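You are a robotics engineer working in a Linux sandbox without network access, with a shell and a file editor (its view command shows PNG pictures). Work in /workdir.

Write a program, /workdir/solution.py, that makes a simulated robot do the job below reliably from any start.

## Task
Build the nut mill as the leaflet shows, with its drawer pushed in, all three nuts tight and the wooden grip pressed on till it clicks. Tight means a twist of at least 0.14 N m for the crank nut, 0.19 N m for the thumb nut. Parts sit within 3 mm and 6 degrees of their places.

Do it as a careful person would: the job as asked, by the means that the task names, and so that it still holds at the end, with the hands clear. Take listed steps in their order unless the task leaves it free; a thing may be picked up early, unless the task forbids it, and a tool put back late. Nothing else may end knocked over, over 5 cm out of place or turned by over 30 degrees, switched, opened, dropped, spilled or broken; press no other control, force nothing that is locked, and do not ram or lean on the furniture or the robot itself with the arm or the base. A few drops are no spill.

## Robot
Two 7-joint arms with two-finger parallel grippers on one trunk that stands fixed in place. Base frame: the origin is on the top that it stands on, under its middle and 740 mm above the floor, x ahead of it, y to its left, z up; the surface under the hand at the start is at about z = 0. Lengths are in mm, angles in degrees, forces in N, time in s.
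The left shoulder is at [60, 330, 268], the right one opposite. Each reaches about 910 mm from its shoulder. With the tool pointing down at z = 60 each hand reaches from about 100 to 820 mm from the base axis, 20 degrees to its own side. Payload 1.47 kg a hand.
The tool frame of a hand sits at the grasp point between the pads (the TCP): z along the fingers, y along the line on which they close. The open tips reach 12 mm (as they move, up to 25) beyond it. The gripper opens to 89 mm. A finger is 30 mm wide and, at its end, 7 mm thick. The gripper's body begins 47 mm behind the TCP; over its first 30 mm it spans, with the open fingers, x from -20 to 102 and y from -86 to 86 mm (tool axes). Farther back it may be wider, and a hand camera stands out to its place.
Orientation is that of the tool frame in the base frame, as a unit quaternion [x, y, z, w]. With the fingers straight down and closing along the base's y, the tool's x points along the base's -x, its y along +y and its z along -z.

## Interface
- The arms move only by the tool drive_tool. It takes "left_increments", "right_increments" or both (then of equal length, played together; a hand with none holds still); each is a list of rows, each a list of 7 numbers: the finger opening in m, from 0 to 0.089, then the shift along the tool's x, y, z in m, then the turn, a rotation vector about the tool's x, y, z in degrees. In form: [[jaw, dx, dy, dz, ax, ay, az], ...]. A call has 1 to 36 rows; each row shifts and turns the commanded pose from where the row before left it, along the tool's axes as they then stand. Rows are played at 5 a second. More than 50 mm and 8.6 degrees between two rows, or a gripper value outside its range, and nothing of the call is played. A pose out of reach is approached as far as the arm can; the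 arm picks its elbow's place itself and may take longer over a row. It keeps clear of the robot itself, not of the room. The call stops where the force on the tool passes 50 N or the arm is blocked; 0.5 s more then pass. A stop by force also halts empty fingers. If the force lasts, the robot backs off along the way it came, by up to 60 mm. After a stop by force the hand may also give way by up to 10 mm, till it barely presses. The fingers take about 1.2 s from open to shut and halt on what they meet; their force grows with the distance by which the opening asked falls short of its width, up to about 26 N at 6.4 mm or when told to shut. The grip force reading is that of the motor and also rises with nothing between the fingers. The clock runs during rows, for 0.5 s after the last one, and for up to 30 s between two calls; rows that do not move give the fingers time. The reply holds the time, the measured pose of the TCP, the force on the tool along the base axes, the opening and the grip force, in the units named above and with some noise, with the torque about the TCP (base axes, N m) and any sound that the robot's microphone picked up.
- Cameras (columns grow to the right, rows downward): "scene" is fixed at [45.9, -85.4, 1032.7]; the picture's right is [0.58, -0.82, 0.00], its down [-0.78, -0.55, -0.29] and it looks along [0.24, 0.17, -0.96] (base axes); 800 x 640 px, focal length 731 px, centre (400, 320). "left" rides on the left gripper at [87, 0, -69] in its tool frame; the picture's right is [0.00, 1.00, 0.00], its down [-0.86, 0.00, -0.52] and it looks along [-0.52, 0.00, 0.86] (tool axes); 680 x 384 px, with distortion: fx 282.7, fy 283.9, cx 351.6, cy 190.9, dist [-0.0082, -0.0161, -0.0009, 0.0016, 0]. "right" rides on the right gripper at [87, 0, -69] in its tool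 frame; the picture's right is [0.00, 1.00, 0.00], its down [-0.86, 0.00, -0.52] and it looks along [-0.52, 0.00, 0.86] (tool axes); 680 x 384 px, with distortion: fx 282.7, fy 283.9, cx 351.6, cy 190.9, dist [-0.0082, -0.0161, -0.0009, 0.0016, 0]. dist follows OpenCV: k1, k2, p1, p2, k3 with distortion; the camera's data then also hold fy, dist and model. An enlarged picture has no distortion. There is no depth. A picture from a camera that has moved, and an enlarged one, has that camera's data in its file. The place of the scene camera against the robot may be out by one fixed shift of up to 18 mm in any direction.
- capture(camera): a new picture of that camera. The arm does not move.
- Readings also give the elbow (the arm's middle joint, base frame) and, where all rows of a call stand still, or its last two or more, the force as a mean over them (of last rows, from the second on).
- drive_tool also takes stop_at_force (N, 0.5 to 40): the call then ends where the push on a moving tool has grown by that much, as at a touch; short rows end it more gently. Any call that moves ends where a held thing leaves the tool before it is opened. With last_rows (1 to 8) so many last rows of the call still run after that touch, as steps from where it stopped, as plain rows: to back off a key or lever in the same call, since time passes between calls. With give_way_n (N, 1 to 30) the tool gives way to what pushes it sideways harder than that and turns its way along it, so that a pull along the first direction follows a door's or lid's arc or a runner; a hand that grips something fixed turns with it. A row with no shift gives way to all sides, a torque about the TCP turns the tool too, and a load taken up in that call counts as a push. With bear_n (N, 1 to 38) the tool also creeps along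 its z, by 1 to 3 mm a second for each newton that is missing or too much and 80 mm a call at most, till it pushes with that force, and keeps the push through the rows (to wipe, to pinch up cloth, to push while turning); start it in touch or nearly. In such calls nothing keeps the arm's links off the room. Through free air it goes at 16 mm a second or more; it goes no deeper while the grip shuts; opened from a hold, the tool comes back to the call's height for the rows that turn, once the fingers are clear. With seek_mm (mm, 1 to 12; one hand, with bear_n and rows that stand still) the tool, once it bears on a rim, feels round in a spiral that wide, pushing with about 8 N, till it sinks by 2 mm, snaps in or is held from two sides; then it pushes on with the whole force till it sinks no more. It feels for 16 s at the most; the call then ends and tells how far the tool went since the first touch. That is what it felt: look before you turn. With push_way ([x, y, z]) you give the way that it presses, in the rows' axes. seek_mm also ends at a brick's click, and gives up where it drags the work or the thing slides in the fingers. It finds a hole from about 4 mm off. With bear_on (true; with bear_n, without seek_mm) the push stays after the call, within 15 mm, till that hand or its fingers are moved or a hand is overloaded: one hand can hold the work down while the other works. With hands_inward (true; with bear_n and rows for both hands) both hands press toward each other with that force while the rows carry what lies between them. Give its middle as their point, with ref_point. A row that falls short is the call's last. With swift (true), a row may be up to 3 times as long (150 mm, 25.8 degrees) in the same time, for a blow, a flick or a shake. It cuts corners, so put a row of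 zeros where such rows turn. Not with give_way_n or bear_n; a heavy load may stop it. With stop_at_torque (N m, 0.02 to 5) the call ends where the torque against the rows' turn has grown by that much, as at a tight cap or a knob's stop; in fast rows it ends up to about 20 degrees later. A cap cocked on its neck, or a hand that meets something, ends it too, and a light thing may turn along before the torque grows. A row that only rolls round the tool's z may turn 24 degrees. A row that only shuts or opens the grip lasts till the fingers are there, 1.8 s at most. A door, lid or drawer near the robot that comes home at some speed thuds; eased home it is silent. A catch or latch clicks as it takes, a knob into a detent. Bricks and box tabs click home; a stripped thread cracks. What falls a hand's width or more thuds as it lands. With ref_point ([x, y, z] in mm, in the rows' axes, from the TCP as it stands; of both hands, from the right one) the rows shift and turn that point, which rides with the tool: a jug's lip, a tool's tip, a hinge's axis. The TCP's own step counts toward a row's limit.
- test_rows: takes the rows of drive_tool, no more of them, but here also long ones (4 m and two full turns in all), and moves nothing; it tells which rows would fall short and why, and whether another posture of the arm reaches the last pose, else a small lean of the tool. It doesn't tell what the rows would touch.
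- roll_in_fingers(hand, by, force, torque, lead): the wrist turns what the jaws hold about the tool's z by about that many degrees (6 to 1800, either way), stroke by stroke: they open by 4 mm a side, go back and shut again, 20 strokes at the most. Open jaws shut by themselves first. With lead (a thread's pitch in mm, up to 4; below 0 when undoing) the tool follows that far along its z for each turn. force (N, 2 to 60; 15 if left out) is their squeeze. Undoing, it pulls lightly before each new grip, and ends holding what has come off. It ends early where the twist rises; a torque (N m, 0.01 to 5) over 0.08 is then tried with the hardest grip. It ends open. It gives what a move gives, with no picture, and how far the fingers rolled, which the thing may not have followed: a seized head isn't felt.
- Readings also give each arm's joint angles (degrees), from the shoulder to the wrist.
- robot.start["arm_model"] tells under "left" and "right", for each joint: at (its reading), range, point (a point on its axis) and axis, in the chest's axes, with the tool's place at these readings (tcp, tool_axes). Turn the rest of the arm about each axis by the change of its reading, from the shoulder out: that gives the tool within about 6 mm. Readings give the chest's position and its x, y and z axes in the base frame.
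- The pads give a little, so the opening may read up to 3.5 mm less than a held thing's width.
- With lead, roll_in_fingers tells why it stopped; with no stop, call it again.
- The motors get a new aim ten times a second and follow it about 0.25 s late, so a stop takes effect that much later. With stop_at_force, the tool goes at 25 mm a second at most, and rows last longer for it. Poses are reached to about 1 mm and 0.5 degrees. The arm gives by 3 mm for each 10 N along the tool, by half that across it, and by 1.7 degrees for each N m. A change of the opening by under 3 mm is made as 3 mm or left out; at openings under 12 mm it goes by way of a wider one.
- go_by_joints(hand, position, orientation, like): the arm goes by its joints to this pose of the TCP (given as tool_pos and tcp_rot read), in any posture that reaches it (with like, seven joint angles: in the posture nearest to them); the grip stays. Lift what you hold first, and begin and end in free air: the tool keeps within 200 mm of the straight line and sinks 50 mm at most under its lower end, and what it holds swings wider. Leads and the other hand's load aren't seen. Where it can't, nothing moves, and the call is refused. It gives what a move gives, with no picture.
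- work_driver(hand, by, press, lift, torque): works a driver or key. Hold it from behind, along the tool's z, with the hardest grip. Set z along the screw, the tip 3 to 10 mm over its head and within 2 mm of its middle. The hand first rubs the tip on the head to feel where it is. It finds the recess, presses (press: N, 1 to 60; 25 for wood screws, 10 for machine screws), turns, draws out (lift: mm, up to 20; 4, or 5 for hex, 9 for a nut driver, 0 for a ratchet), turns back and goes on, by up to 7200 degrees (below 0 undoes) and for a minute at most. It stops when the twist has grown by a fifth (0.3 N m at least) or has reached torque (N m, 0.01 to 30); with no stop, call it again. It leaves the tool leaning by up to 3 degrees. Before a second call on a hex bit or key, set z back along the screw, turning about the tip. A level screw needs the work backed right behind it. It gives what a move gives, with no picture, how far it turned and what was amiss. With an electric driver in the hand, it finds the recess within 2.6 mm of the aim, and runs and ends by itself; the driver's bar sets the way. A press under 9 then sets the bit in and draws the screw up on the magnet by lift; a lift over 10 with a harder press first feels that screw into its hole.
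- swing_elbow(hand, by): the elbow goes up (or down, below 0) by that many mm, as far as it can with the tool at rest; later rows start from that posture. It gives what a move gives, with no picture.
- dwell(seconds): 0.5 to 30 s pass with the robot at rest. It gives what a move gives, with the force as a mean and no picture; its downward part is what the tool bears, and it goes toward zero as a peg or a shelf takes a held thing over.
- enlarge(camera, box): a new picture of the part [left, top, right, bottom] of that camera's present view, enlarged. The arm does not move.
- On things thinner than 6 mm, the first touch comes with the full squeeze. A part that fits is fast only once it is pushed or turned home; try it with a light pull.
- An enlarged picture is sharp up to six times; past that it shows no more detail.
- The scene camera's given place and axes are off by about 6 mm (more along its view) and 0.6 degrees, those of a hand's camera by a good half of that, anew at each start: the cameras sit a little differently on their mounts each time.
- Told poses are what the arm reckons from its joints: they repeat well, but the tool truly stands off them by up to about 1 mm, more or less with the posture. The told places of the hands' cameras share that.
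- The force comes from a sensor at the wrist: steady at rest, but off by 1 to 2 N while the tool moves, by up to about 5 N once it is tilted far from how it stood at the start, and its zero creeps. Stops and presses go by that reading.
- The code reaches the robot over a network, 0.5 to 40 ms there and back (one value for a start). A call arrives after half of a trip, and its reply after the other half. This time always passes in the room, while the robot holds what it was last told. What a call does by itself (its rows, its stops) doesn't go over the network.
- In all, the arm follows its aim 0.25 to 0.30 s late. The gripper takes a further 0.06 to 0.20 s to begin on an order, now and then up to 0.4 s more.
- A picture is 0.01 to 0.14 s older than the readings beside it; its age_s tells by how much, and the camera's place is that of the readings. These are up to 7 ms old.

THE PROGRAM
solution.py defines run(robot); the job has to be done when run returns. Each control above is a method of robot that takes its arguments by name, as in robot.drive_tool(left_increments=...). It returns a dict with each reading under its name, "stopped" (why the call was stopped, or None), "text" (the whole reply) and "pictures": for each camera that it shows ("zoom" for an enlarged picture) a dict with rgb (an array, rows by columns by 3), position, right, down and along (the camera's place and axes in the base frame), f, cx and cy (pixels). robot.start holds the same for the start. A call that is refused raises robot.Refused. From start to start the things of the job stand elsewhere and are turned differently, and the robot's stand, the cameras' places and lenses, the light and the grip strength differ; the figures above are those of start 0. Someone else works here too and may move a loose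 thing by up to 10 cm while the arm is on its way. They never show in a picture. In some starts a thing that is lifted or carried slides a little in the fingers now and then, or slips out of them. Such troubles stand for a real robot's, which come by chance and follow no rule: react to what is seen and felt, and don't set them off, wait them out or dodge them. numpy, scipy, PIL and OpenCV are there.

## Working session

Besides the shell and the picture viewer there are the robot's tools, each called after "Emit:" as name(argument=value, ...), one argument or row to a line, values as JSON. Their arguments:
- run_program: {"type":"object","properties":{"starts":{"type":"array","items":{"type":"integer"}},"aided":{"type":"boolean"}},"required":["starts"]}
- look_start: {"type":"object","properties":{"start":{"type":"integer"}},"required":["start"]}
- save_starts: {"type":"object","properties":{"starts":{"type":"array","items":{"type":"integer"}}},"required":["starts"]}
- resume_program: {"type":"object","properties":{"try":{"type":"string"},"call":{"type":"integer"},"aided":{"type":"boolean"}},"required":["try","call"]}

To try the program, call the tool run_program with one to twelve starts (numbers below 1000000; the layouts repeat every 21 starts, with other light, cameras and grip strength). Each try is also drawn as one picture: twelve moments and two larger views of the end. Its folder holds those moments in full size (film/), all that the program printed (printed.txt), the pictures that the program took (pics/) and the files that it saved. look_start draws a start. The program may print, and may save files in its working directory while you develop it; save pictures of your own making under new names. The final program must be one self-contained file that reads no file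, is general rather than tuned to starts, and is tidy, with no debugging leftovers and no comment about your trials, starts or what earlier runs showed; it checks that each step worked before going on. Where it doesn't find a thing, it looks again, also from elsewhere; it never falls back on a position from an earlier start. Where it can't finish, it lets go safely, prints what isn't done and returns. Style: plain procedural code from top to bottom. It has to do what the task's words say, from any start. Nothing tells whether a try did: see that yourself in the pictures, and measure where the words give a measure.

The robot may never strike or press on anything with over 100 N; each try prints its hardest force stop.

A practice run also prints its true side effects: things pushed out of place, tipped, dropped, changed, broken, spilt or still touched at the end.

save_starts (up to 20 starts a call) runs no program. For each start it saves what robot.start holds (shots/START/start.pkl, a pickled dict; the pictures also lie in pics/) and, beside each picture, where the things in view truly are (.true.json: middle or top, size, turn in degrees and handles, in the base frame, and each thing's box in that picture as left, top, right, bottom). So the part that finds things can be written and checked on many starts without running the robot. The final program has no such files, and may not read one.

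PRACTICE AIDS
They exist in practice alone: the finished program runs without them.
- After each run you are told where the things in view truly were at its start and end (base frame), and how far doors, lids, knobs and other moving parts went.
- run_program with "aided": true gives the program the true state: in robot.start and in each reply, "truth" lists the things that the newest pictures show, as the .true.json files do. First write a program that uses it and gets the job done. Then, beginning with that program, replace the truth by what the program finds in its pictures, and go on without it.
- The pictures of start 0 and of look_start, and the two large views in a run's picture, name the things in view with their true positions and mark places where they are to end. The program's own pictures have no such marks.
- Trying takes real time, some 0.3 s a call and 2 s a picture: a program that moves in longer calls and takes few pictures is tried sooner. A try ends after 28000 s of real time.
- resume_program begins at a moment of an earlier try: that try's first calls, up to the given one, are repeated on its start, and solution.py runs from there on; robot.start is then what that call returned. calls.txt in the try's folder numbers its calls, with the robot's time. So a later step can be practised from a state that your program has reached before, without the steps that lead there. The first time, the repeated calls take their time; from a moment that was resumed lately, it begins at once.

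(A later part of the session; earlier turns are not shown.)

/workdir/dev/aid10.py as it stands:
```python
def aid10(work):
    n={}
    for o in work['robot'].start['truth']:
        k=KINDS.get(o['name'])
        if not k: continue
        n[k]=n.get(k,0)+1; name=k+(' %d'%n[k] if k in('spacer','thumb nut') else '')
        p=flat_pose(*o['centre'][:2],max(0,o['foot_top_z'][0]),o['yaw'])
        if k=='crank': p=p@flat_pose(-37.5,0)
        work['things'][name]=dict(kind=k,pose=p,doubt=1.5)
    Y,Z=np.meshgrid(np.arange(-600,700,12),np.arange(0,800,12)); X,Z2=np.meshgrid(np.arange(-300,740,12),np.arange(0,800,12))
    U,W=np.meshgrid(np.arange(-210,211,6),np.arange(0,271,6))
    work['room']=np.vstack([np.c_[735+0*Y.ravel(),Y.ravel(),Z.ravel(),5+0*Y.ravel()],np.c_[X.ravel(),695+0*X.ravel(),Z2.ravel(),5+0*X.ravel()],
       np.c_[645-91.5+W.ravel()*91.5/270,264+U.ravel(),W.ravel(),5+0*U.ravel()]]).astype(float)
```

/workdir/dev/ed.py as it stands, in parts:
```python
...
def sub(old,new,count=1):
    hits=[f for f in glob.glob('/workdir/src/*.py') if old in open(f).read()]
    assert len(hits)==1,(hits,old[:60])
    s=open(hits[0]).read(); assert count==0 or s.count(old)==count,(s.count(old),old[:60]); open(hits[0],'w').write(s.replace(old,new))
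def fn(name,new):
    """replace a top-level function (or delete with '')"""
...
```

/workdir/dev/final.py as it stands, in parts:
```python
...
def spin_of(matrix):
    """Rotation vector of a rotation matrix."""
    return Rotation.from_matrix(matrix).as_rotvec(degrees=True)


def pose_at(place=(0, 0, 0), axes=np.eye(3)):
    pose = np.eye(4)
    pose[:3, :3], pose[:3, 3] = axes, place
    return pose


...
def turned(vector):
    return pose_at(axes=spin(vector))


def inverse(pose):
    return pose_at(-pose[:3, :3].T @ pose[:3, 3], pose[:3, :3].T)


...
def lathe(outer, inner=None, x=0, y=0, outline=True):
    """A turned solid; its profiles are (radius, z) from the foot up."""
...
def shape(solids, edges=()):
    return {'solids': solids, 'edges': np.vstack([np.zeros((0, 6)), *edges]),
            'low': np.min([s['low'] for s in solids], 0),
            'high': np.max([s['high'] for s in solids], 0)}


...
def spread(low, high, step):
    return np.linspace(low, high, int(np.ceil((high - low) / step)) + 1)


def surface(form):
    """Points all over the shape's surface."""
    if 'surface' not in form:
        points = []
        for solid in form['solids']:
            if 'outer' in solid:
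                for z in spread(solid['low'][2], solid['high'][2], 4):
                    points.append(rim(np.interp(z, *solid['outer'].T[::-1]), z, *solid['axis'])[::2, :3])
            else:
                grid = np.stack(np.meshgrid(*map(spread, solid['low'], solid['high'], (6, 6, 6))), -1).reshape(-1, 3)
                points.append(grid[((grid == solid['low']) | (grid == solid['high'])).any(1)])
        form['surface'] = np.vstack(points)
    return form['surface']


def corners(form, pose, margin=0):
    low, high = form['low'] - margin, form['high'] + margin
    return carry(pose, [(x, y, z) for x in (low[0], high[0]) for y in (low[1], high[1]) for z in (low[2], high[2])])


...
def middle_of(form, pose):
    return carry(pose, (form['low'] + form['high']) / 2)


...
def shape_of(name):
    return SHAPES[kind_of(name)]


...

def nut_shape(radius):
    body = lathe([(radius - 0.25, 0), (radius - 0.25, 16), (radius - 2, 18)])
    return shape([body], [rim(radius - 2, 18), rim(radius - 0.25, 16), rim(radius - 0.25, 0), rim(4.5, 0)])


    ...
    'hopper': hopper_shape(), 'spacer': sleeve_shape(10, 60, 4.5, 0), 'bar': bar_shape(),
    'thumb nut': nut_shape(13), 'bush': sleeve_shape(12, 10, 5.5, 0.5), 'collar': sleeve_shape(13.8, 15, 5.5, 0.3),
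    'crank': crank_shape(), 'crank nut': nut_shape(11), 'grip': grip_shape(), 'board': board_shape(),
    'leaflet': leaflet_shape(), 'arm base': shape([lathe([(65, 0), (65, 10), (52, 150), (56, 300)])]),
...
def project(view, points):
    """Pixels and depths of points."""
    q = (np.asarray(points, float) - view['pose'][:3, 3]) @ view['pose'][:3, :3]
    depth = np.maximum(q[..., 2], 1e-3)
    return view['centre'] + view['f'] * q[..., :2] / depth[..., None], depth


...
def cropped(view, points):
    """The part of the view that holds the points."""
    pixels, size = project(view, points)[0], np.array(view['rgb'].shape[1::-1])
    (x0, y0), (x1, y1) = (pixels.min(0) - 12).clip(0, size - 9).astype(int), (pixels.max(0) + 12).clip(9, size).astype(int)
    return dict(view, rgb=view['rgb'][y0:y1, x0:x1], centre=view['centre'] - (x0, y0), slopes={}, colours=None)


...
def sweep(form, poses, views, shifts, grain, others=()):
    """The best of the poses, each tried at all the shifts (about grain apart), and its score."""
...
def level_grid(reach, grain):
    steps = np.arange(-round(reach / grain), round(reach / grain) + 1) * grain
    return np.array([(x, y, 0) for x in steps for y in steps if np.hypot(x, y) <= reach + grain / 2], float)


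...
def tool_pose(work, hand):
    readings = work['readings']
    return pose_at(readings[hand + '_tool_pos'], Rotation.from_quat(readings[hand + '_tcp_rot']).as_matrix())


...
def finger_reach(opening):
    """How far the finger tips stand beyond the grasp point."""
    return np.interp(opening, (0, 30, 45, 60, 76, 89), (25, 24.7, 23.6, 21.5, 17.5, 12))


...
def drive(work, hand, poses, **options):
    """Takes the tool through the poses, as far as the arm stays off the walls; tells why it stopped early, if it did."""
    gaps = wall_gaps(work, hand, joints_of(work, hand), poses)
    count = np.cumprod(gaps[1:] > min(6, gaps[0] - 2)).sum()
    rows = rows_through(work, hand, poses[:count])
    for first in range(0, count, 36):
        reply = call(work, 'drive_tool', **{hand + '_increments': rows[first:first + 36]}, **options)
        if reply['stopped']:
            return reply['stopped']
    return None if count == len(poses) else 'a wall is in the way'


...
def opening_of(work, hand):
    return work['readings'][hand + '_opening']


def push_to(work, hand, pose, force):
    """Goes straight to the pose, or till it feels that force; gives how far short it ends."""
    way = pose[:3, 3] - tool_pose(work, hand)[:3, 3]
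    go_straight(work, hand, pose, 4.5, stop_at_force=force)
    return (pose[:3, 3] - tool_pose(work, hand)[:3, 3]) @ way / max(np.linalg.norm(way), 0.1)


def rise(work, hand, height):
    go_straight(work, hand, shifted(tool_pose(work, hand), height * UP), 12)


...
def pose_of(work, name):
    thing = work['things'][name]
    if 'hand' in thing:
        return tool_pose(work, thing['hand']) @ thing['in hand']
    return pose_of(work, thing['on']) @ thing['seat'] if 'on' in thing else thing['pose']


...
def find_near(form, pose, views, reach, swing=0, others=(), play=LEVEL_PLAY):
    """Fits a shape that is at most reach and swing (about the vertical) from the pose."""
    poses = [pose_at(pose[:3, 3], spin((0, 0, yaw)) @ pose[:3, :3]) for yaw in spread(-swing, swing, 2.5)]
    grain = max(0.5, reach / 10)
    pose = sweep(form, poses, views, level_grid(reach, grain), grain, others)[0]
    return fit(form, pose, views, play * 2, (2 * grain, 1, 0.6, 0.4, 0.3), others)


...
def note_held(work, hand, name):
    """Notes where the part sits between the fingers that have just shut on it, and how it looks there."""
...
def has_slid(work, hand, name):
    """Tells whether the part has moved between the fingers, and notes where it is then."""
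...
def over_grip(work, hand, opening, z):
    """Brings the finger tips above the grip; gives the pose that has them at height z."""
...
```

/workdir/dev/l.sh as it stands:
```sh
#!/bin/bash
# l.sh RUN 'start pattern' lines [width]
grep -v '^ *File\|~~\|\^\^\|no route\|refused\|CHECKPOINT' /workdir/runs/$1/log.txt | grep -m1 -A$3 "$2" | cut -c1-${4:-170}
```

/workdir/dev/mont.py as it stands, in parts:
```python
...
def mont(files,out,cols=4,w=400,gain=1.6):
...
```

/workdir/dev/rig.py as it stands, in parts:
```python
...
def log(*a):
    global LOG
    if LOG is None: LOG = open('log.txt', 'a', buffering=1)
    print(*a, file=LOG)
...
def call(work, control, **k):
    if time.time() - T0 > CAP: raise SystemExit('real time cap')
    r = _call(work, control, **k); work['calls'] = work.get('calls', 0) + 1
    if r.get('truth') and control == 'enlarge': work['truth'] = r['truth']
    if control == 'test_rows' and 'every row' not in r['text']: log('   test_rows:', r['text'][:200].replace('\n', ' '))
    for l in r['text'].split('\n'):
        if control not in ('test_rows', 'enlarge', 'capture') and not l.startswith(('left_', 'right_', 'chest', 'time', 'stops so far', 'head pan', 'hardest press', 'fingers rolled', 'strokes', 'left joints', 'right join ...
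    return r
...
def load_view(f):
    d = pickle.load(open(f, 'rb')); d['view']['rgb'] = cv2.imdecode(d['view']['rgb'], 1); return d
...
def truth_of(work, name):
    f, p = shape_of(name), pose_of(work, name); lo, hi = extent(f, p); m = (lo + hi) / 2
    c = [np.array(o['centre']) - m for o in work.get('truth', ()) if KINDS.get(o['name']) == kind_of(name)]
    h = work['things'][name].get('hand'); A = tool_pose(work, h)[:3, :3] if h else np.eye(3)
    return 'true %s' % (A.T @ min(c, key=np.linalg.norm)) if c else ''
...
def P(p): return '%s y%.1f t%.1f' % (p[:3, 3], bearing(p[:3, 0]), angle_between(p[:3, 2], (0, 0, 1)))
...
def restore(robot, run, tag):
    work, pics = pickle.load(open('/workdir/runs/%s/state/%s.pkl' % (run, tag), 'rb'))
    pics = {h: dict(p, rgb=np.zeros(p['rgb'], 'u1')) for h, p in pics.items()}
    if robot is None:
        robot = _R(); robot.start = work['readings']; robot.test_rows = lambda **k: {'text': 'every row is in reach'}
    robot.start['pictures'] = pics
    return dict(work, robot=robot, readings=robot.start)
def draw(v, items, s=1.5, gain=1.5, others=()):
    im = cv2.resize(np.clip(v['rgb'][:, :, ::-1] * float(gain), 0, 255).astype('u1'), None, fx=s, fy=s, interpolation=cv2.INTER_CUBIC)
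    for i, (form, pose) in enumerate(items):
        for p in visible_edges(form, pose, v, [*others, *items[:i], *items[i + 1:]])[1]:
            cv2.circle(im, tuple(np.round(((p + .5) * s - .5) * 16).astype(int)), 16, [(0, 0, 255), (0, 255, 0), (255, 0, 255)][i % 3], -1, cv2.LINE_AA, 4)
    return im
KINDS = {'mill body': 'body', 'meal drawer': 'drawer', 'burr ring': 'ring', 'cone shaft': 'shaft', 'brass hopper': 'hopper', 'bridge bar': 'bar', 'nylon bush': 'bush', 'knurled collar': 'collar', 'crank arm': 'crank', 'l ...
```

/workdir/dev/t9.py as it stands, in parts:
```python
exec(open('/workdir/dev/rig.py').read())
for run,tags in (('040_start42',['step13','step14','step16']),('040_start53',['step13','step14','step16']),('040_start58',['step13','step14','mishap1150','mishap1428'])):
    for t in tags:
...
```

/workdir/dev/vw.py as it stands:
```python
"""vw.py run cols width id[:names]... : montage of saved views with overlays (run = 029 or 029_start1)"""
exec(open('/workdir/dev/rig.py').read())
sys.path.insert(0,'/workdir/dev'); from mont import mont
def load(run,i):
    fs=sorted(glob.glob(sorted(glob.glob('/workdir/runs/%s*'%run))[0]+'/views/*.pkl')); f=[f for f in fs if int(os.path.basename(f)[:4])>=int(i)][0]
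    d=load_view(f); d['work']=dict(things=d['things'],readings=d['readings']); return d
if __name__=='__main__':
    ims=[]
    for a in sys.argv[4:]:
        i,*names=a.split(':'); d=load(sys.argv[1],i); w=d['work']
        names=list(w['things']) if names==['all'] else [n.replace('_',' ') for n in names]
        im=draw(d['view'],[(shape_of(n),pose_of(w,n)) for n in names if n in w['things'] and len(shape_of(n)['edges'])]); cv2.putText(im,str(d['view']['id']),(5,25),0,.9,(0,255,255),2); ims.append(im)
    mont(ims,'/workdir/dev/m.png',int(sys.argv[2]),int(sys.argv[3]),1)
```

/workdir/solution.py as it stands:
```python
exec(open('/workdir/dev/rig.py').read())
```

View /workdir/dev/m.png

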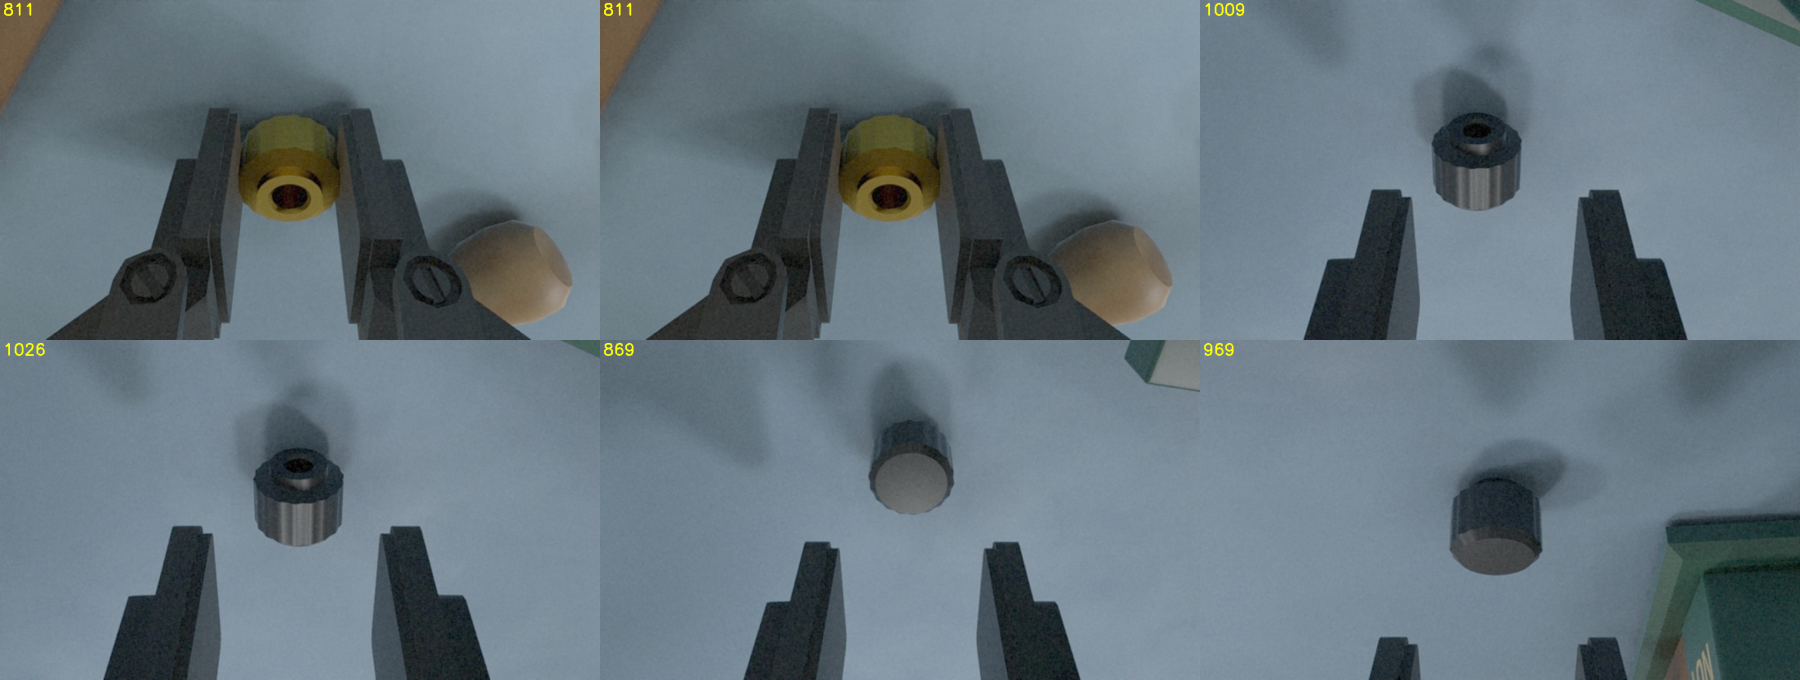

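```bash
cd /workdir; cat > dev/t10.py <<'E'
exec(open('/workdir/dev/vw.py').read().split("if __name__")[0])
def nut(R,rb,zb,ri,zk,bore):
    body=lathe([(rb,0),(rb,zb),(ri,zb+0.01),(R-0.25,zk),(R-0.25,16),(R-2,18)])
    return shape([body],[rim(R-2,18),rim(R-.25,16),rim(R-.25,zk),rim(rb,0),rim(bore,0)])
ims=[]
for run,i,name,flip,R in (('040_start45',798,'thumb nut 2',1,13),('040_start45',811,'thumb nut 2',1,13),('040_start51',1009,'crank nut',1,11),('040_start51',1026,'crank nut',1,11),('040_start51',869,'crank nut',0,11),('040_start51',969,'crank nut',1,11)):
    d=load(run,i); w=d['work']; v=d['view']; p=pose_of(w,name)
    if flip: p=p@pose_at((0,0,18))@turned((0,180,0))
    best=[]
    f=nut(R,7 if R==13 else 6,3,R-2,5,4.2 if R==13 else 3.2)
    p,m=find_near(f,p,[v],14,10,(),np.array([1,1,.2,0,0,2]))
    for rb in np.arange(5,8.6,.5):
        for zk in np.arange(3,7.1,.5):
            for bore in ((3.5,4,4.5) if R==13 else (2.5,3,3.5)):
                g=nut(R,rb,min(3,zk-.1),R-2,zk,bore); q,m=fit(g,p,[v],np.array([1,1,.2,0,0,2]),(.6,.4,.3)); best.append((m,rb,zk,bore,g,q))
    best.sort(key=lambda b:-b[0]); print(i,[tuple(round(float(x),2) for x in b[:4]) for b in best[:4]],P(best[0][5]))
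    c=cropped(v,corners(f,p,2)); c['rgb']=(255*(c['rgb']/255.)**.6).astype('u1')
    ims.append(draw(c,[best[0][4:]],3,1))
mont(ims,'/workdir/dev/m.png',3,500,1)
E
python dev/t10.py
```

```text
798 [(0.64, 5.0, 4.0, 4.0), (0.64, 8.0, 4.0, 4.0), (0.62, 8.0, 4.5, 3.5), (0.62, 8.0, 4.0, 3.5)] [ 310.6 -134.2   18. ] y172.5 t180.0
811 [(0.65, 8.0, 4.0, 4.0), (0.64, 8.0, 4.0, 3.5), (0.64, 8.0, 4.0, 4.5), (0.62, 5.0, 4.0, 4.0)] [ 310.6 -134.1   17.9] y172.5 t180.0
1009 [(0.67, 7.0, 4.0, 2.5), (0.66, 7.0, 4.0, 3.5), (0.64, 7.0, 4.0, 3.0), (0.62, 6.5, 4.0, 2.5)] [320.8 269.6  10.8] y-60.8 t90.0
1026 [(0.63, 6.5, 4.0, 2.5), (0.63, 7.0, 4.0, 2.5), (0.63, 7.0, 4.0, 3.5), (0.62, 6.5, 4.0, 3.5)] [319.2 260.9  10.8] y-60.2 t90.0
869 [(0.76, 5.0, 4.0, 2.5), (0.76, 5.0, 4.0, 3.0), (0.76, 5.0, 4.0, 3.5), (0.76, 5.5, 4.0, 2.5)] [327.2 258.7   0. ] y22.5 t0.0
969 [(0.69, 7.0, 4.0, 2.5), (0.69, 7.0, 4.0, 3.0), (0.69, 7.0, 4.0, 3.5), (0.68, 5.5, 4.0, 2.5)] [326.7 258.    0. ] y2.5 t0.0
```

View /workdir/dev/m.png

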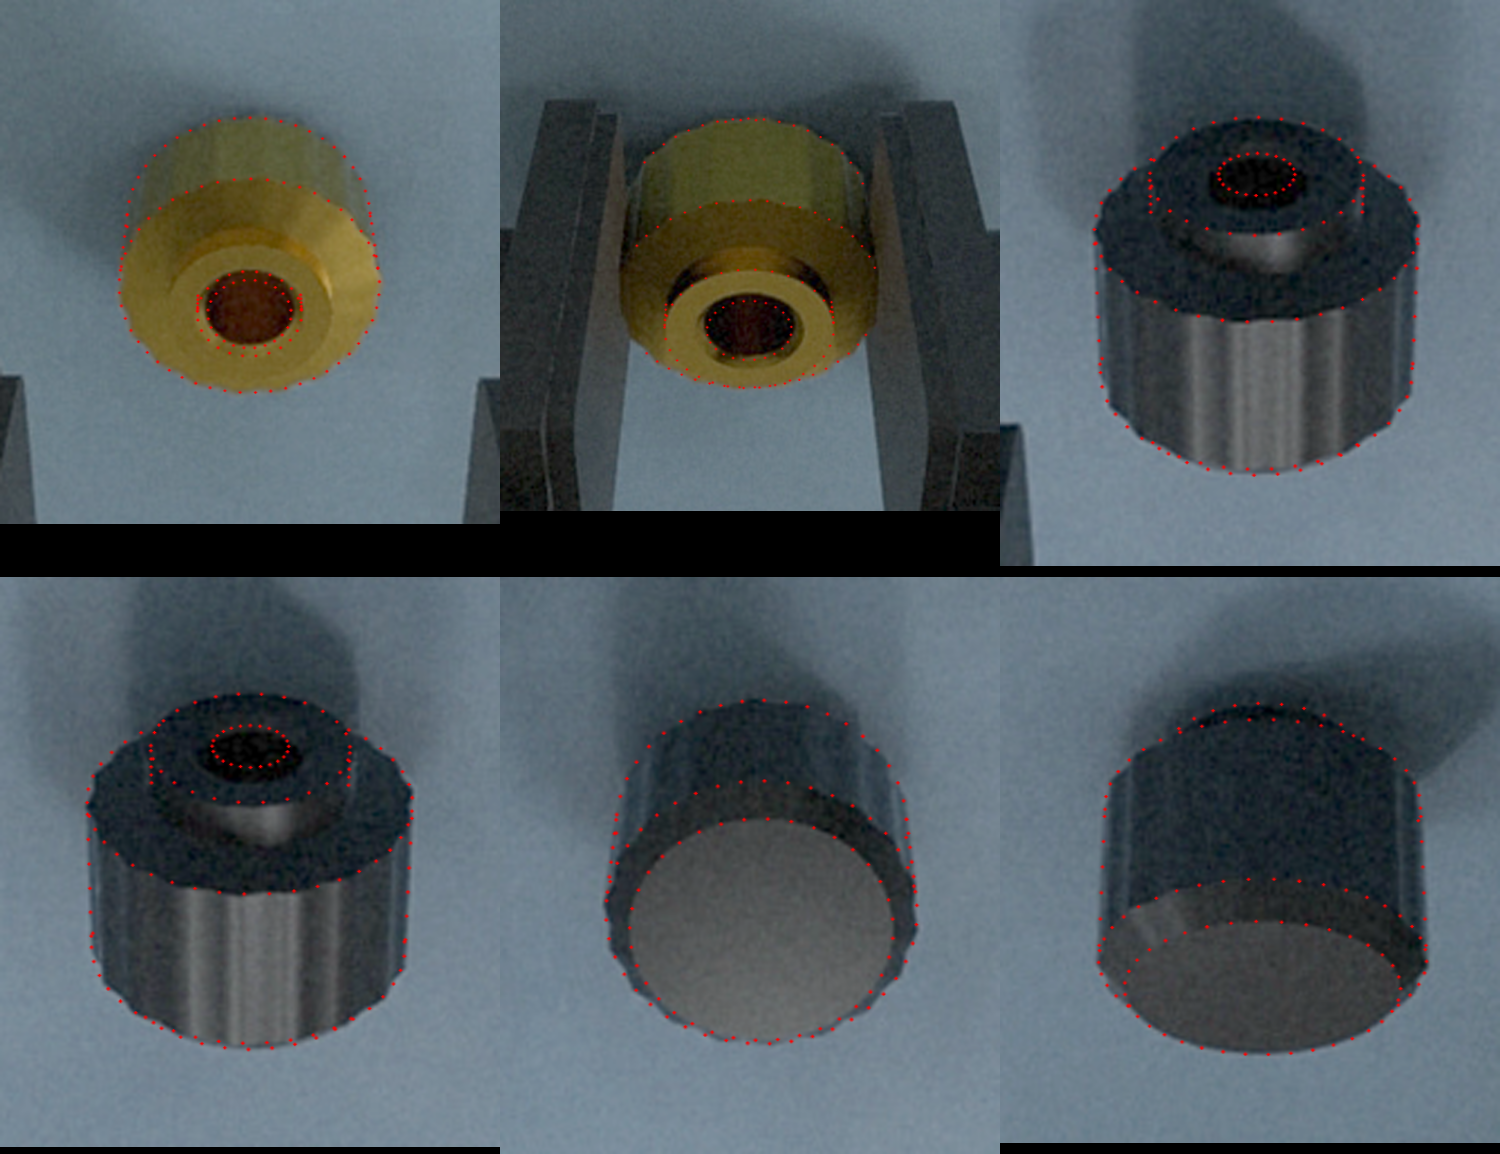

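```bash
cd /workdir
cat > dev/x1.py <<'E'
exec(open('/workdir/dev/rig.py').read())
def tr(work):
    r=call(work,'capture',camera='left')
    for o in r.get('truth',()):
        if o['name'] in ('wooden grip','crank arm'): print('   ',o['name'],o['centre'],o['yaw'],o['tilt'],o['foot_top_z'])
def run(robot):
    work=restore(robot,'040_start58','step14'); hand='left'
    tr(work)
    pose=over_grip(work,hand,0,194)
    push_to(work,hand,pose,3)
    f0=np.array(call(work,'dwell',seconds=1)['left_wrist_force']); p0=tool_pose(work,hand)
    print('touch',p0[:3,3],f0)
    for k in range(1,13):
        r=call(work,'drive_tool',left_increments=[[0,0,0,0.0015,0,0,0],[0]*7,[0]*7,[0]*7])
        print(k,tool_pose(work,hand)[:3,3]-p0[:3,3],np.array(r['left_wrist_force'])-f0,repr(work['heard']))
        if k%3==0: tr(work)
        if work['heard'] or r['left_wrist_force'][2]>35: break
    rise(work,hand,40); tr(work)
E
echo "exec(open('/workdir/dev/x1.py').read())" > solution.py
```

```text
(no output)
```

Emit:
resume_program(
  try="040_start58",
  call=1039,
  aided=true,
)

```text
start 58: the program ran to its end; ended at 1671 s after 28 calls; force stops 0; side effects: none; picture: runs/041_start58/film.png
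truly, at the start (base frame, mm): mill body middle [412.0, 319.0, 73.0], turned 113.0 degrees; meal drawer middle [187.0, 397.0, 19.0], turned 91.0 degrees; burr ring middle [281.0, 156.0, 12.0], turned -38.0 degrees; cone shaft middle [478.0, 44.0, 73.0], turned -97.0 degrees; brass hopper middle [588.0, 586.0, 26.0], turned 101.0 degrees; bridge bar middle [433.0, 49.0, 23.0], turned -97.0 degrees; nylon bush middle [129.0, 195.0, 5.0], turned -154.0 degrees; knurled collar middle [599.0, -17.0, 8.0], turned -87.0 degrees; crank arm middle [481.0, -61.0, 16.0], turned 177.0 degrees; long spacer middle [474.0, 497.0, 30.0], turned 144.0 degrees; long spacer middle [459.0, 563.0, 30.0], turned -17.0 degrees; wooden grip middle [218.0, -61.0, 12.0], turned 119.0 degrees; crank nut middle [246.0, 229.0, 9.0], turned -65.0 degrees; thumb nut middle [109.0, 250.0, 9.0], turned -46.0 degrees; thumb nut middle [189.0, 303.0, 9.0], turned 152.0 degrees; leaflet middle [647.0, -480.0, 135.0], turned -90.0 degrees
truly, at the end (base frame, mm): mill body middle [371.0, 348.0, 73.0], turned 98.0 degrees; meal drawer middle [391.0, 351.0, 29.0], turned 98.0 degrees; burr ring middle [372.0, 348.0, 76.0], turned -29.0 degrees; cone shaft middle [371.0, 348.0, 119.0], turned -128.0 degrees; brass hopper middle [372.0, 348.0, 96.0], turned 124.0 degrees; bridge bar middle [371.0, 349.0, 129.0], turned -82.0 degrees; nylon bush middle [370.0, 348.0, 139.0], turned -179.0 degrees; knurled collar middle [370.0, 348.0, 151.0], turned -71.0 degrees; crank arm middle [510.0, -69.0, 16.0], turned 177.0 degrees; long spacer middle [364.0, 406.0, 94.0], turned -131.0 degrees; long spacer middle [379.0, 290.0, 94.0], turned -125.0 degrees; wooden grip middle [150.0, 262.0, 12.0], turned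 -165.0 degrees; crank nut middle [371.0, 348.0, 184.0], turned 6.0 degrees; thumb nut middle [379.0, 291.0, 143.0], turned -20.0 degrees; thumb nut middle [364.0, 406.0, 143.0], turned 158.0 degrees; kulfi stand base middle [378.0, -480.0, 44.0], turned -90.0 degrees
    crank arm [510.0, -69.0, 16.0] 177.0 0 [0.0, 32.0]
    wooden grip [150.0, 262.0, 12.0] -165.0 83 [-6.0, 30.0]
touch [304.8 306.1 219.5] [-0.1 -1.4 -0.4]
1 [ 0.   0.2 -1.2] [-0.1 -0.1 -0.1] ''
2 [ 0.4  0.  -3.1] [-0.2 -0.1  0. ] ''
3 [ 0.3  0.  -4.2] [-0.1 -0.1 -0.2] ''
    crank arm [510.0, -69.0, 16.0] 177.0 0 [0.0, 32.0]
    wooden grip [150.0, 262.0, 12.0] -165.0 83 [-6.0, 30.0]
4 [ 0.2  0.  -6.5] [-0.2 -0.3  0. ] ''
5 [ 0.5 -0.1 -7.3] [-0.2 -0.2  0. ] ''
6 [ 0.4  0.  -8.4] [-0.1 -0.2 -0.1] ''
    crank arm [510.0, -69.0, 16.0] 177.0 0 [0.0, 32.0]
    wooden grip [150.0, 262.0, 12.0] -165.0 83 [-6.0, 30.0]
7 [  0.4   0.1 -10.5] [-0.1 -0.3 -0.1] ''
8 [  0.4   0.  -11.6] [ 0.  -0.2 -0.1] ''
9 [  0.1  -0.8 -13.6] [-0.1 -0.1  0. ] ''
    crank arm [510.0, -69.0, 16.0] 177.0 0 [0.0, 32.0]
    wooden grip [150.0, 262.0, 12.0] -165.0 83 [-6.0, 30.0]
10 [  0.   -0.8 -14.7] [-0.2 -0.2  0. ] ''
11 [ -0.1  -0.8 -16.5] [-0.2 -0.3  0.2] ''
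12 [  0.   -0.6 -17.8] [-0.1 -0.2  0. ] ''
    crank arm [510.0, -69.0, 16.0] 177.0 0 [0.0, 32.0]
    wooden grip [150.0, 262.0, 12.0] -165.0 83 [-6.0, 30.0]
    crank arm [510.0, -69.0, 16.0] 177.0 0 [0.0, 32.0]
    wooden grip [150.0, 262.0, 12.0] -165.0 83 [-6.0, 30.0]
```

```bash
cd /workdir; echo "exec(open('/workdir/dev/rig.py').read())" > solution.py; for s in 58 53; do grep -B22 -A8 -m1 "no place to set" runs/040_start$s/log.txt | cut -c1-150 | awk '/no route/{n++; if(n>3) next} {print}' | grep -v "rolled\|CHECK"; echo; done; grep -B6 -m1 "drawer is not where" runs/040_start53/log.txt | cut -c1-150
```

```text
   measure thumb nut 1 [108.6 251.1   0. ] y-0.0 t0.0 moved [-0.7  1.1 -0. ] 0.0 score ['0.54']
   #436 drive_tool: left hand out of reach, approached as far as the arm can: row 1 (row 1: the arm would meet the robot's body; short by 4.0 mm and 0
#444 gripped thumb nut 1 t528 [114.3 240.7  30.2] h119 F [-0.6, 0.2, -0.5] op 25.2 cpu97
   held thumb nut 1 [ 0.  -0.1  0.1] 0.72
   #446 drive_tool: left hand out of reach, approached as far as the arm can: row 1 (row 1: the arm would meet the robot's body; short by 10.0 mm and 
   refused left [114.4 240.8  61.1] y119.3 t120.5 [   5.3   13.7   52.1  152.7   -8.8   79.4 -171.1] it found no way there; nothing moved
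   refused left [114.4 240.8  61.1] y119.3 t120.5 [   5.3   13.7   52.1  152.7   -8.8   79.4 -171.1] it found no way there; nothing moved
   refused left [114.4 240.8  61.1] y119.3 t120.5 [   5.3   13.7   52.1  152.7   -8.8   79.4 -171.1] it found no way there; nothing moved
   refused left [114.4 240.8  61.1] y119.3 t120.5 [   5.3   13.7   52.1  152.7   -8.8   79.4 -171.1] it found no way there; nothing moved
   refused left [114.4 240.8  61.1] y119.3 t120.5 [   5.3   13.7   52.1  152.7   -8.8   79.4 -171.1] it found no way there; nothing moved
   refused left [114.4 240.8  61.1] y119.3 t120.5 [   5.3   13.7   52.1  152.7   -8.8   79.4 -171.1] it found no way there; nothing moved
   refused left [114.4 240.8  61.1] y119.3 t120.5 [   5.3   13.7   52.1  152.7   -8.8   79.4 -171.1] it found no way there; nothing moved
   refused left [114.4 240.8  61.1] y119.3 t120.5 [   5.3   13.7   52.1  152.7   -8.8   79.4 -171.1] it found no way there; nothing moved
   refused left [114.4 240.8  61.1] y119.3 t120.5 [   5.3   13.7   52.1  152.7   -8.8   79.4 -171.1] it found no way there; nothing moved
   refused left [114.4 240.8  61.1] y119.3 t120.5 [   5.3   13.7   52.1  152.7   -8.8   79.4 -171.1] it found no way there; nothing moved
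   refused left [114.4 240.8  61.1] y119.3 t120.5 [   5.3   13.7   52.1  152.7   -8.8   79.4 -171.1] it found no way there; nothing moved
   refused left [227.5 170.  107.4] y-79.3 t121.6 [ 18.2  19.5  42.7 130.3 -22.5  95.5  -1.2] it found no way there; nothing moved
   refused left [290.  108.  240.3] y89.3 t120.5 [ 30.8  15.2  36.  109.1 -28.6 115.8 161.7] it found no way there; nothing moved
   refused left [114.4 240.8  61.1] y119.3 t120.5 [   5.3   13.7   52.1  152.7   -8.8   79.4 -171.1] it found no way there; nothing moved
   refused left [114.4 240.8  61.1] y119.3 t120.5 [   5.3   13.7   52.1  152.7   -8.8   79.4 -171.1] it found no way there; nothing moved
   refused left [114.4 240.8  61.1] y119.3 t120.5 [   5.3   13.7   52.1  152.7   -8.8   79.4 -171.1] it found no way there; nothing moved
   refused left [114.4 240.8  61.1] y119.3 t120.5 [   5.3   13.7   52.1  152.7   -8.8   79.4 -171.1] it found no way there; nothing moved
MISHAP there is no place to set the thumb nut 1 down
STEP make_safe 446 MB 279
   #447 drive_tool: left hand out of reach, approached as far as the arm can: row 1 (row 1: the arm would meet the robot's body; short by 3.0 mm and 0
   slid? thumb nut 1 [-0.  0.  0.] [-0.  0. -0.] 0.85 [-0.5  0.1  1.4] [-0.1  5.7 -0.2] 0.76 true [-0.6  0.4 -1.2]
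   refused left [114.7 240.2  62. ] y119.3 t120.7 [   4.4   13.5   53.   152.6   -8.8   79.5 -171.1] it found no way there; nothing moved
   slid? thumb nut 1 [-0.  0. -0.] [-0.  0. -0.] 0.78 [-0.7  0.1  1.5] [-0.1  5.8 -0.2] 0.71 true [-0.2 -0.4 -0.5]
#459 set down thumb nut 1 short -0.0 t600 [212.4 110.   30.3] h179 F [0.4, 0.3, 0.1] op 25.2 cpu156
STEP survey 461 MB 279

   seated collar [-0.   0.1 -0.9] tilt 0.0 0.59 1.00
STEP crank 825 MB 290
   measure crank [ 179.2 -220.7    0.1] y-106.2 t0.3 moved [ 0.9 -0.5  0.6] 0.2 score ['0.81']
#839 gripped crank t1463 [ 171.3 -246.8   30.2] h74 F [0.1, -0.2, -0.2] op 20.2 cpu136
   held crank [ 0.1 -0.1  0. ] 0.69
   refused left [ 171.1 -246.8   94.8] y73.7 t165.2 [ 71.2  24.2   6.7 112.6   8.9  30.8 143.5] it found no way there; nothing moved
   refused left [ 171.1 -246.8   94.8] y73.7 t165.2 [ 71.2  24.2   6.7 112.6   8.9  30.8 143.5] it found no way there; nothing moved
   refused left [ 171.1 -246.8   94.8] y73.7 t165.2 [ 71.2  24.2   6.7 112.6   8.9  30.8 143.5] it found no way there; nothing moved
   refused left [ 171.1 -246.8   94.8] y73.7 t165.2 [ 71.2  24.2   6.7 112.6   8.9  30.8 143.5] it found no way there; nothing moved
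   refused left [ 171.1 -246.8   94.8] y73.7 t165.2 [ 71.2  24.2   6.7 112.6   8.9  30.8 143.5] it found no way there; nothing moved
   refused left [ 171.1 -246.8   94.8] y73.7 t165.2 [ 71.2  24.2   6.7 112.6   8.9  30.8 143.5] it found no way there; nothing moved
   refused left [ 171.1 -246.8   94.8] y73.7 t165.2 [ 71.2  24.2   6.7 112.6   8.9  30.8 143.5] it found no way there; nothing moved
   refused left [ 171.1 -246.8   94.8] y73.7 t165.2 [ 71.2  24.2   6.7 112.6   8.9  30.8 143.5] it found no way there; nothing moved
   refused left [ 171.1 -246.8   94.8] y73.7 t165.2 [ 71.2  24.2   6.7 112.6   8.9  30.8 143.5] it found no way there; nothing moved
   refused left [ 171.1 -246.8   94.8] y73.7 t165.2 [ 71.2  24.2   6.7 112.6   8.9  30.8 143.5] it found no way there; nothing moved
   refused left [ 171.1 -246.8   94.8] y73.7 t165.2 [ 71.2  24.2   6.7 112.6   8.9  30.8 143.5] it found no way there; nothing moved
   refused left [ 171.1 -246.8   94.8] y73.7 t165.2 [ 71.2  24.2   6.7 112.6   8.9  30.8 143.5] it found no way there; nothing moved
   refused left [ 171.1 -246.8   94.8] y73.7 t165.2 [ 71.2  24.2   6.7 112.6   8.9  30.8 143.5] it found no way there; nothing moved
   refused left [ 171.1 -246.8   94.8] y73.7 t165.2 [ 71.2  24.2   6.7 112.6   8.9  30.8 143.5] it found no way there; nothing moved
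   refused left [ 171.1 -246.8   94.8] y73.7 t165.2 [ 71.2  24.2   6.7 112.6   8.9  30.8 143.5] it found no way there; nothing moved
   refused left [ 171.1 -246.8   94.8] y73.7 t165.2 [ 71.2  24.2   6.7 112.6   8.9  30.8 143.5] it found no way there; nothing moved
MISHAP there is no place to set the crank down
STEP make_safe 841 MB 290
   #842 drive_tool: left hand out of reach, approached as far as the arm can: row 6 (row 6: the arm would meet the other arm; short by 4.0 mm and 0.0 
   slid? crank [-0.   0.1  0.1] [-0.   0.1 -0. ] 0.81 [0.1 0.1 0. ] [-0.2  0.2 -0. ] 0.81 true [-0.9 -0.4  0.1]
   slid? crank [0.  0.1 0.1] [-0.   0.1 -0. ] 0.73 [0.2 0.  0. ] [-0.4  0.   0. ] 0.76 true [-0.5 -0.   0.4]
#850 set down crank short 0.1 t1487 [ 245.  -116.    30.3] h-90 F [-0.5, 0.3, 1.2] op 20.2 cpu147
STEP survey 852 MB 290
   no route left [320. 560. 300.] y40.0 t180.0

#98 gripped bush t126 [283.6 181.7  26.7] h-30 F [0.2, 0.3, 0.2] op 23.8 cpu66
   held bush [ 0.2 -0.1  0.1] 0.65
   slid? bush [-0.  0. -0.] [ 0.  0. -0.] 0.78 [-5.5 -0.2  5. ] [-0.4 -5.1 -0. ] 0.66 true [-1.4  0.   0.1]
#105 set down bush short 0.0 t132 [300.3 220.2  26.7] h-30 F [0.0, 0.2, 0.5] op 23.8 cpu67
   plan [] to [399.7  72.3  -0. ] y-109.5 t0.0 blockers []
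   measure drawer [284.2 -93.1  -0. ] y-78.4 t0.0 moved [-2.1  6.8 -0. ] 7.4 score ['0.00', '0.00']
MISHAP the drawer is not where it was
```

```bash
cd /workdir; cp -r src dev/src_0800; python - <<'E'
import sys; sys.path.insert(0,'/workdir/dev'); from ed import *
fn('nut_shape','''def nut_shape(radius, boss, bore):
    knurl = radius - 0.25
    body = lathe([(boss, 0), (boss, 3), (knurl, 4), (knurl, 16), (radius - 2, 18)])
    return shape([body], [rim(radius - 2, 18), rim(knurl, 16), rim(knurl, 4), rim(boss, 0), rim(bore, 0)])
''')
sub("nut_shape(13)","nut_shape(13, 8, 4.2)"); sub("nut_shape(11)","nut_shape(11, 7, 3.3)")
sub("for z in spread(solid['low'][2], solid['high'][2], 4):","for z in np.union1d(spread(solid['low'][2], solid['high'][2], 4), solid['outer'][:, 1]):")
E
cat dev/ed.py; cat > dev/t11.py <<'E'
"""offline test of has_slid on saved views"""
exec(open('/workdir/dev/vw.py').read().split("if __name__")[0])
import re
cases=[]
for run in sorted(glob.glob('/workdir/runs/04[02-9]_start*')+glob.glob('/workdir/runs/035_start*')):
    if not os.path.exists(run+'/views'): continue
    lines=[l for l in open(run+'/log.txt') if 'slid?' in l]
    held=None; k=0; got=[]
    for f in sorted(glob.glob(run+'/views/*[0-9].pkl')):
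        d=pickle.load(open(f,'rb')); names=[n for n,t in d['things'].items() if 'hand' in t]
        if not names: continue
        n=names[0]; t=d['things'][n]
        if 'looks' not in t: held=f; continue
        d=load_view(f); v=d['view']; w=dict(things=d['things'],readings=d['readings'])
        c=project(v,[middle_of(t['looks'],pose_of(w,n))])[0][0]
        box=project(v,corners(t['looks'],pose_of(w,n),12))[0]; mid=(box.min(0)+box.max(0))/2
        got.append((f,held,n,np.abs(mid-(340,192)).max(), np.ptp(box,axis=0)))
    cases.append((run,lines,got))
pickle.dump(cases,open('/workdir/dev/slid_cases.pkl','wb'))
for run,lines,got in cases: print(run[-12:],len(lines),len(got),sum(g[3]<3 for g in got))
E
python dev/t11.py
```

```text
import re,glob
def sub(old,new,count=1):
    hits=[f for f in glob.glob('/workdir/src/*.py') if old in open(f).read()]
    assert len(hits)==1,(hits,old[:60])
    s=open(hits[0]).read(); assert count==0 or s.count(old)==count,(s.count(old),old[:60]); open(hits[0],'w').write(s.replace(old,new))
def fn(name,new):
    """replace a top-level function (or delete with '')"""
    hits=[f for f in glob.glob('/workdir/src/*.py') if re.search(r'^def %s\('%name,open(f).read(),re.M)]
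    assert len(hits)==1,(hits,name)
    s=open(hits[0]).read(); m=re.search(r'^def %s\(.*?(?=^\S|\Z)'%name,s,re.M|re.S)
    m=re.compile(r'^def %s\([^\n]*\n(?:(?:[ \t][^\n]*)?\n)*'%name,re.M).search(s)
    new=new.strip('\n'); tail=s[m.end():]
    open(hits[0],'w').write(s[:m.start()]+(new+('\n\n\n' if tail else '\n') if new else '')+tail)
s/035_start0 32 51 19
/035_start10 20 28 10
/035_start15 11 11 0
/035_start16 15 25 6
s/035_start2 13 23 4
s/035_start3 20 31 7
/040_start42 18 32 10
/040_start44 17 27 6
/040_start45 18 30 7
/040_start51 36 51 23
/040_start52 29 49 15
/040_start53 23 37 13
/040_start57 3 4 0
/040_start58 22 36 14
```

```bash
cd /workdir; python - <<'E'
s=open('dev/t11.py').read()
s=s.replace("got.append((f,held,n,np.abs(mid-(340,192)).max(), np.ptp(box,axis=0)))","""share=283/v['f']; want=((np.ptp(box,axis=0)*share+12)/(680,384)).max()
        if abs(want/share-1)<0.07 and np.abs(mid-(340,192)).max()<22: got.append((f,held,n))""").replace(",sum(g[3]<3 for g in got)","")
open('dev/t11.py','w').write(s)
E
python dev/t11.py
```

```text
s/035_start0 32 24
/035_start10 20 12
/035_start15 11 0
/035_start16 15 11
s/035_start2 13 7
s/035_start3 20 9
/040_start42 18 11
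/040_start44 17 13
/040_start45 18 11
/040_start51 36 27
/040_start52 29 20
/040_start53 23 20
/040_start57 3 0
/040_start58 22 15
```

```bash
cd /workdir; python - <<'E'
import sys; sys.path.insert(0,'/workdir/dev'); from ed import *
fn('has_slid','''def has_slid(work, hand, name):
    """Tells whether the part has moved between the fingers, and notes where it is then."""
    forms, rough, tool = (work['things'][name]['looks'], shape_of(name)), pose_of(work, name), tool_pose(work, hand)
    views = [look(work, hand, corners(forms[0], rough, 12))]
    pads = tool @ pose_at((0, 0, finger_reach(opening_of(work, hand)) - 7))
    slips = [pads @ turned((0, angle, 0)) @ inverse(pads) @ rough for angle in range(-15, 16, 3)]
    offers = [fit(forms[0], rough, views, np.full(6, 0.4), (0.8, 0.5, 0.3))[0]]
    for form in forms:
        for reach in (5, 10):
            pose = sweep(form, slips, views, level_grid(reach, 0.7)[:, (0, 2, 1)] @ tool[:3, :3].T, 0.7)[0]
            offers.append(fit(form, pose, views, np.full(6, 2.0), (1, 0.6, 0.4, 0.3))[0])

    def way(pose):
        return np.linalg.norm(corners(forms[0], pose) - corners(forms[0], rough), axis=1).mean()

    def worth(pose):
        return sum(fit(form, pose, views, np.full(6, 0.03), (0.3,))[1] for form in forms) - 0.1 * (way(pose) > 1) - way(pose) / 50

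    pose = max(offers, key=worth)
    log('   slid?', name, tool[:3, :3].T @ (middle_of(forms[0], pose) - middle_of(forms[0], rough)), tool[:3, :3].T @ spin_of(pose[:3, :3] @ rough[:3, :3].T), ['%.2f' % worth(p) for p in offers], truth_of(work, name))
    if way(pose) > 1:
        work['things'][name]['in hand'] = inverse(tool) @ pose
    return way(pose) > 1
''')
E
cat > dev/t12.py <<'E'
exec(open('/workdir/dev/vw.py').read().split("if __name__")[0])
cases=pickle.load(open('/workdir/dev/slid_cases.pkl','rb'))
import re
L=[]; log=lambda *a: L.append(' '.join(map(str,a)))
for run,lines,got in cases[int(sys.argv[1])::2]:
    print(run[-12:])
    for l in lines:
        m=re.findall(r'\[([^\]]*)\]',l)
        if len(m)>=5:
            v=[np.array(x.split(),float) for x in m]; a,b=map(float,re.findall(r'\] (\d\.\d\d)',l)[:2])
            if b>a+.12: print('     old',l.strip()[6:140])
    for f,held,n in got:
        d=load_view(f); w=dict(things=d['things'],readings=d['readings']); h=d['things'][n]['hand']
        if 'nut' in n:
            e=load_view(held); we=dict(things=e['things'],readings=e['readings']); look=lambda *a: e['view']; note_held(we,h,n); print('      ',L[-1]) if 0 else 0
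            w['things'][n]=we['things'][n]
        look=lambda *a: d['view']
        if has_slid(w,h,n): print('  ',os.path.basename(f),L[-1][8:])
E
(python dev/t12.py 0 > dev/o0.txt 2>&1 & python dev/t12.py 1 > dev/o1.txt 2>&1; wait); cat dev/o0.txt dev/o1.txt | cut -c1-160
```

```text
s/035_start0
     old hopper [-0.3  0.3 -0.3] [0.1 0.2 0.1] 0.39 [-3.2 -0.4  0.9] [ 0.1 -3.6  0.1] 0.63 true [-2.5 -1.2  1.4]
     old hopper [-0.1  0.  -0. ] [0. 0. 0.] 0.51 [ 1.  -0.3  0.3] [1.2 2.7 0.9] 0.80 true [ 0.2 -0.1  0.5]
     old crank [0.1 0.  0.1] [ 0. -0.  0.] 0.40 [-1.4 -0.1  4.4] [-0.5  3.4 -0.1] 0.57 true [-1.   0.3  3.5]
     old grip [ 0.4 -0.1  0.3] [-0.  -0.1  0. ] 0.65 [ 0.1 -0.2  0.9] [ 0.9 -0.4 -0.2] 0.87 true [-1.7 -0.3  1.1]
     old grip [-0.1 -0.  -0.2] [ 0.   0.1 -0. ] 0.53 [ 0.  -0.  -0.1] [-0.1  2.7 -0. ] 0.78 true [-0.8  0.5 -0.2]
     old grip [-0.3  0.2 -0.3] [0.1 0.1 0. ] 0.52 [-0.8 -0.2 -0.4] [ 1.8 -0.9  0. ] 0.86 true [-2.7  0.2  0.1]
     old grip [-0.2  0.  -0.2] [-0.   0.1  0. ] 0.49 [ 0.2  0.1 -0.1] [-0.2  3.5  0. ] 0.82 true [-0.7 -0.3 -0.4]
   0950.pkl  grip [-0.  -0.2  1. ] [ 0.8 -0.4 -0.2] ['0.87', '1.19', '1.19', '1.15', '1.15'] 
   0990.pkl  grip [-0.2 -0.   0.2] [-0.   2.9  0. ] ['0.97', '1.17', '1.17', '1.08', '1.08'] 
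   1023.pkl  grip [-1.3 -0.2  0.1] [ 1.6 -0.5 -0. ] ['0.83', '1.18', '1.18', '1.03', '0.92'] 
   1068.pkl  grip [ 0.1  0.1 -0.1] [-0.2  3.4  0. ] ['1.03', '1.22', '1.22', '1.18', '1.18'] 
/035_start15
s/035_start2
/040_start42
     old bar [0. 0. 0.] [ 0. -0.  0.] 0.24 [ 0.   0.2 -0.7] [-0.1 -3.5  0. ] 0.46 true [ 0.4 -0.1 -0.4]
   0584.pkl  bush [-4.3  0.3  3. ] [-0.  -2.6 -0. ] ['0.65', '0.58', '0.31', '0.68', '0.68'] 
/040_start45
     old drawer [-0.  0. -0.] [0. 0. 0.] 0.12 [0.1 0.  1.9] [-0.1  3.9 -0. ] 0.62 true [-0.3  1.1  1.9]
/040_start52
     old drawer [-0.1 -0.1 -0. ] [-0. -0.  0.] 0.23 [ 0.2 -0.   2.3] [-0.3 -3.6 -0. ] 0.64 true [-0.3  1.6  2. ]
     old grip [-0.1  0.1 -0.1] [ 0.  -0.1 -0.1] 0.26 [-0.4  0.5  0.1] [-0.9 -1.8  4.9] 0.74 true [ 0.9  0.2 -1.2]
/040_start57
/035_start10
     old drawer [ 0.   0.1 -0. ] [0.  0.  0.1] 0.11 [ 0.3 -0.   1.6] [0.4 3.6 0.2] 0.62 true [ 2.1 -0.8  1.1]
/035_start16
s/035_start3
     old bar [-0.  -0.1  0. ] [-0.   0.   0.1] 0.17 [0.2 0.  3.7] [ 0.2  0.2 -0.1] 0.68 true [-0.2  0.6  3.4]
     old bar [ 0.1  0.  -0. ] [ 0.  -0.1  0. ] 0.27 [-0.1 -0.1 -0.8] [-0.  -3.5  0. ] 0.49 true [-0.2  0.  -0.5]
     old bar [ 0.1 -0.   0. ] [-0. -0.  0.] 0.39 [-1.3  0.2  2.5] [ 0.  -0.3 -0.1] 0.70 true [-2.1  0.8  2.6]
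   0591.pkl  bar [-1.1 -0.2  2. ] [ 0.1 -0.1  0.1] ['0.69', '1.15', '1.15', '1.18', '1.18'] 
/040_start44
     old bar [ 0.  -0.1  0. ] [-0.  0. -0.] 0.25 [-0.7  0.1  1.7] [-0.1 -5.1  0.1] 0.47 true [ 0.5 -0.1 -0.8]
     old bar [ 0. -0.  0.] [-0.   0.  -0.1] 0.36 [ 0.7 -0.2 -1.7] [-0.   0.3 -0. ] 0.52 true [ 0.5 -0.4 -1.8]
   0112.pkl  grip [0.7 0.  2.2] [-0.1  2.6 -0.3] ['0.75', '0.42', '0.44', '0.85', '0.85'] 
   0380.pkl  bar [-1.5  0.1  2.7] [-0.1 -5.6  0.2] ['0.52', '0.66', '0.66', '0.75', '0.75'] 
   0388.pkl  bar [ 0.6 -0.  -1.5] [-0.   0.2 -0.2] ['0.72', '0.93', '0.93', '0.92', '0.92'] 
   0396.pkl  bar [-0.3  0.1  0.7] [-0.2 -3.  -0.2] ['0.73', '0.77', '0.77', '0.79', '0.79'] 
/040_start51
     old drawer [-0.1  0.1 -0.1] [ 0.   0.1 -0. ] 0.24 [0.4 0.  0.6] [ 0.   2.3 -0.1] 0.50 true [ 2.6 -0.7  1.1]
     old ring [0.1 0.  0.1] [ 0. -0.  0.] 0.22 [-0.   0.   3.9] [ 0.  -0.1  0. ] 0.77 true [-0.5  0.2  3.9]
     old hopper [-0.   0.2 -0. ] [0. 0. 0.] 0.42 [-1.   0.2  0.3] [-0.2  0.7 -0.2] 0.76 true [-1.3 -0.   0.7]
     old crank nut [ 0. -0.  0.] [-0. -0. -0.] 0.04 [-9.6  0.   5.2] [-0.7 -6.3  0. ] 0.51 true [ 0.4  0.6 -4.1]
     old crank nut [-0. -0. -0.] [ 0. -0. -0.] 0.23 [-5.2  0.   7.5] [ -0.  -17.7  -0.5] 0.53 true [ 3.6 -0.1 -0.3]
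     old crank nut [-0.4  0.  -0.4] [-0.   0.1  0. ] 0.32 [-7.7 -0.   7.5] [-0.  -8.7 -0.6] 0.60 true [ 1.8 -0.4 -0.8]
   0246.pkl  ring [-0.   0.1  3.9] [-0.  -0.1  0. ] ['0.40', '1.11', '1.11', '1.08', '1.08'] 
   0857.pkl  crank nut [ 0.2 -0.6 -3.4] [-0.4 -0.3 -0. ] ['0.12', '0.65', '0.65', '0.82', '0.82'] 
   0862.pkl  crank nut [-0.8 -0.6 -2.7] [-0.2 -2.2 -0. ] ['0.18', '0.70', '0.70', '0.82', '0.82'] 
/040_start53
/040_start58
```

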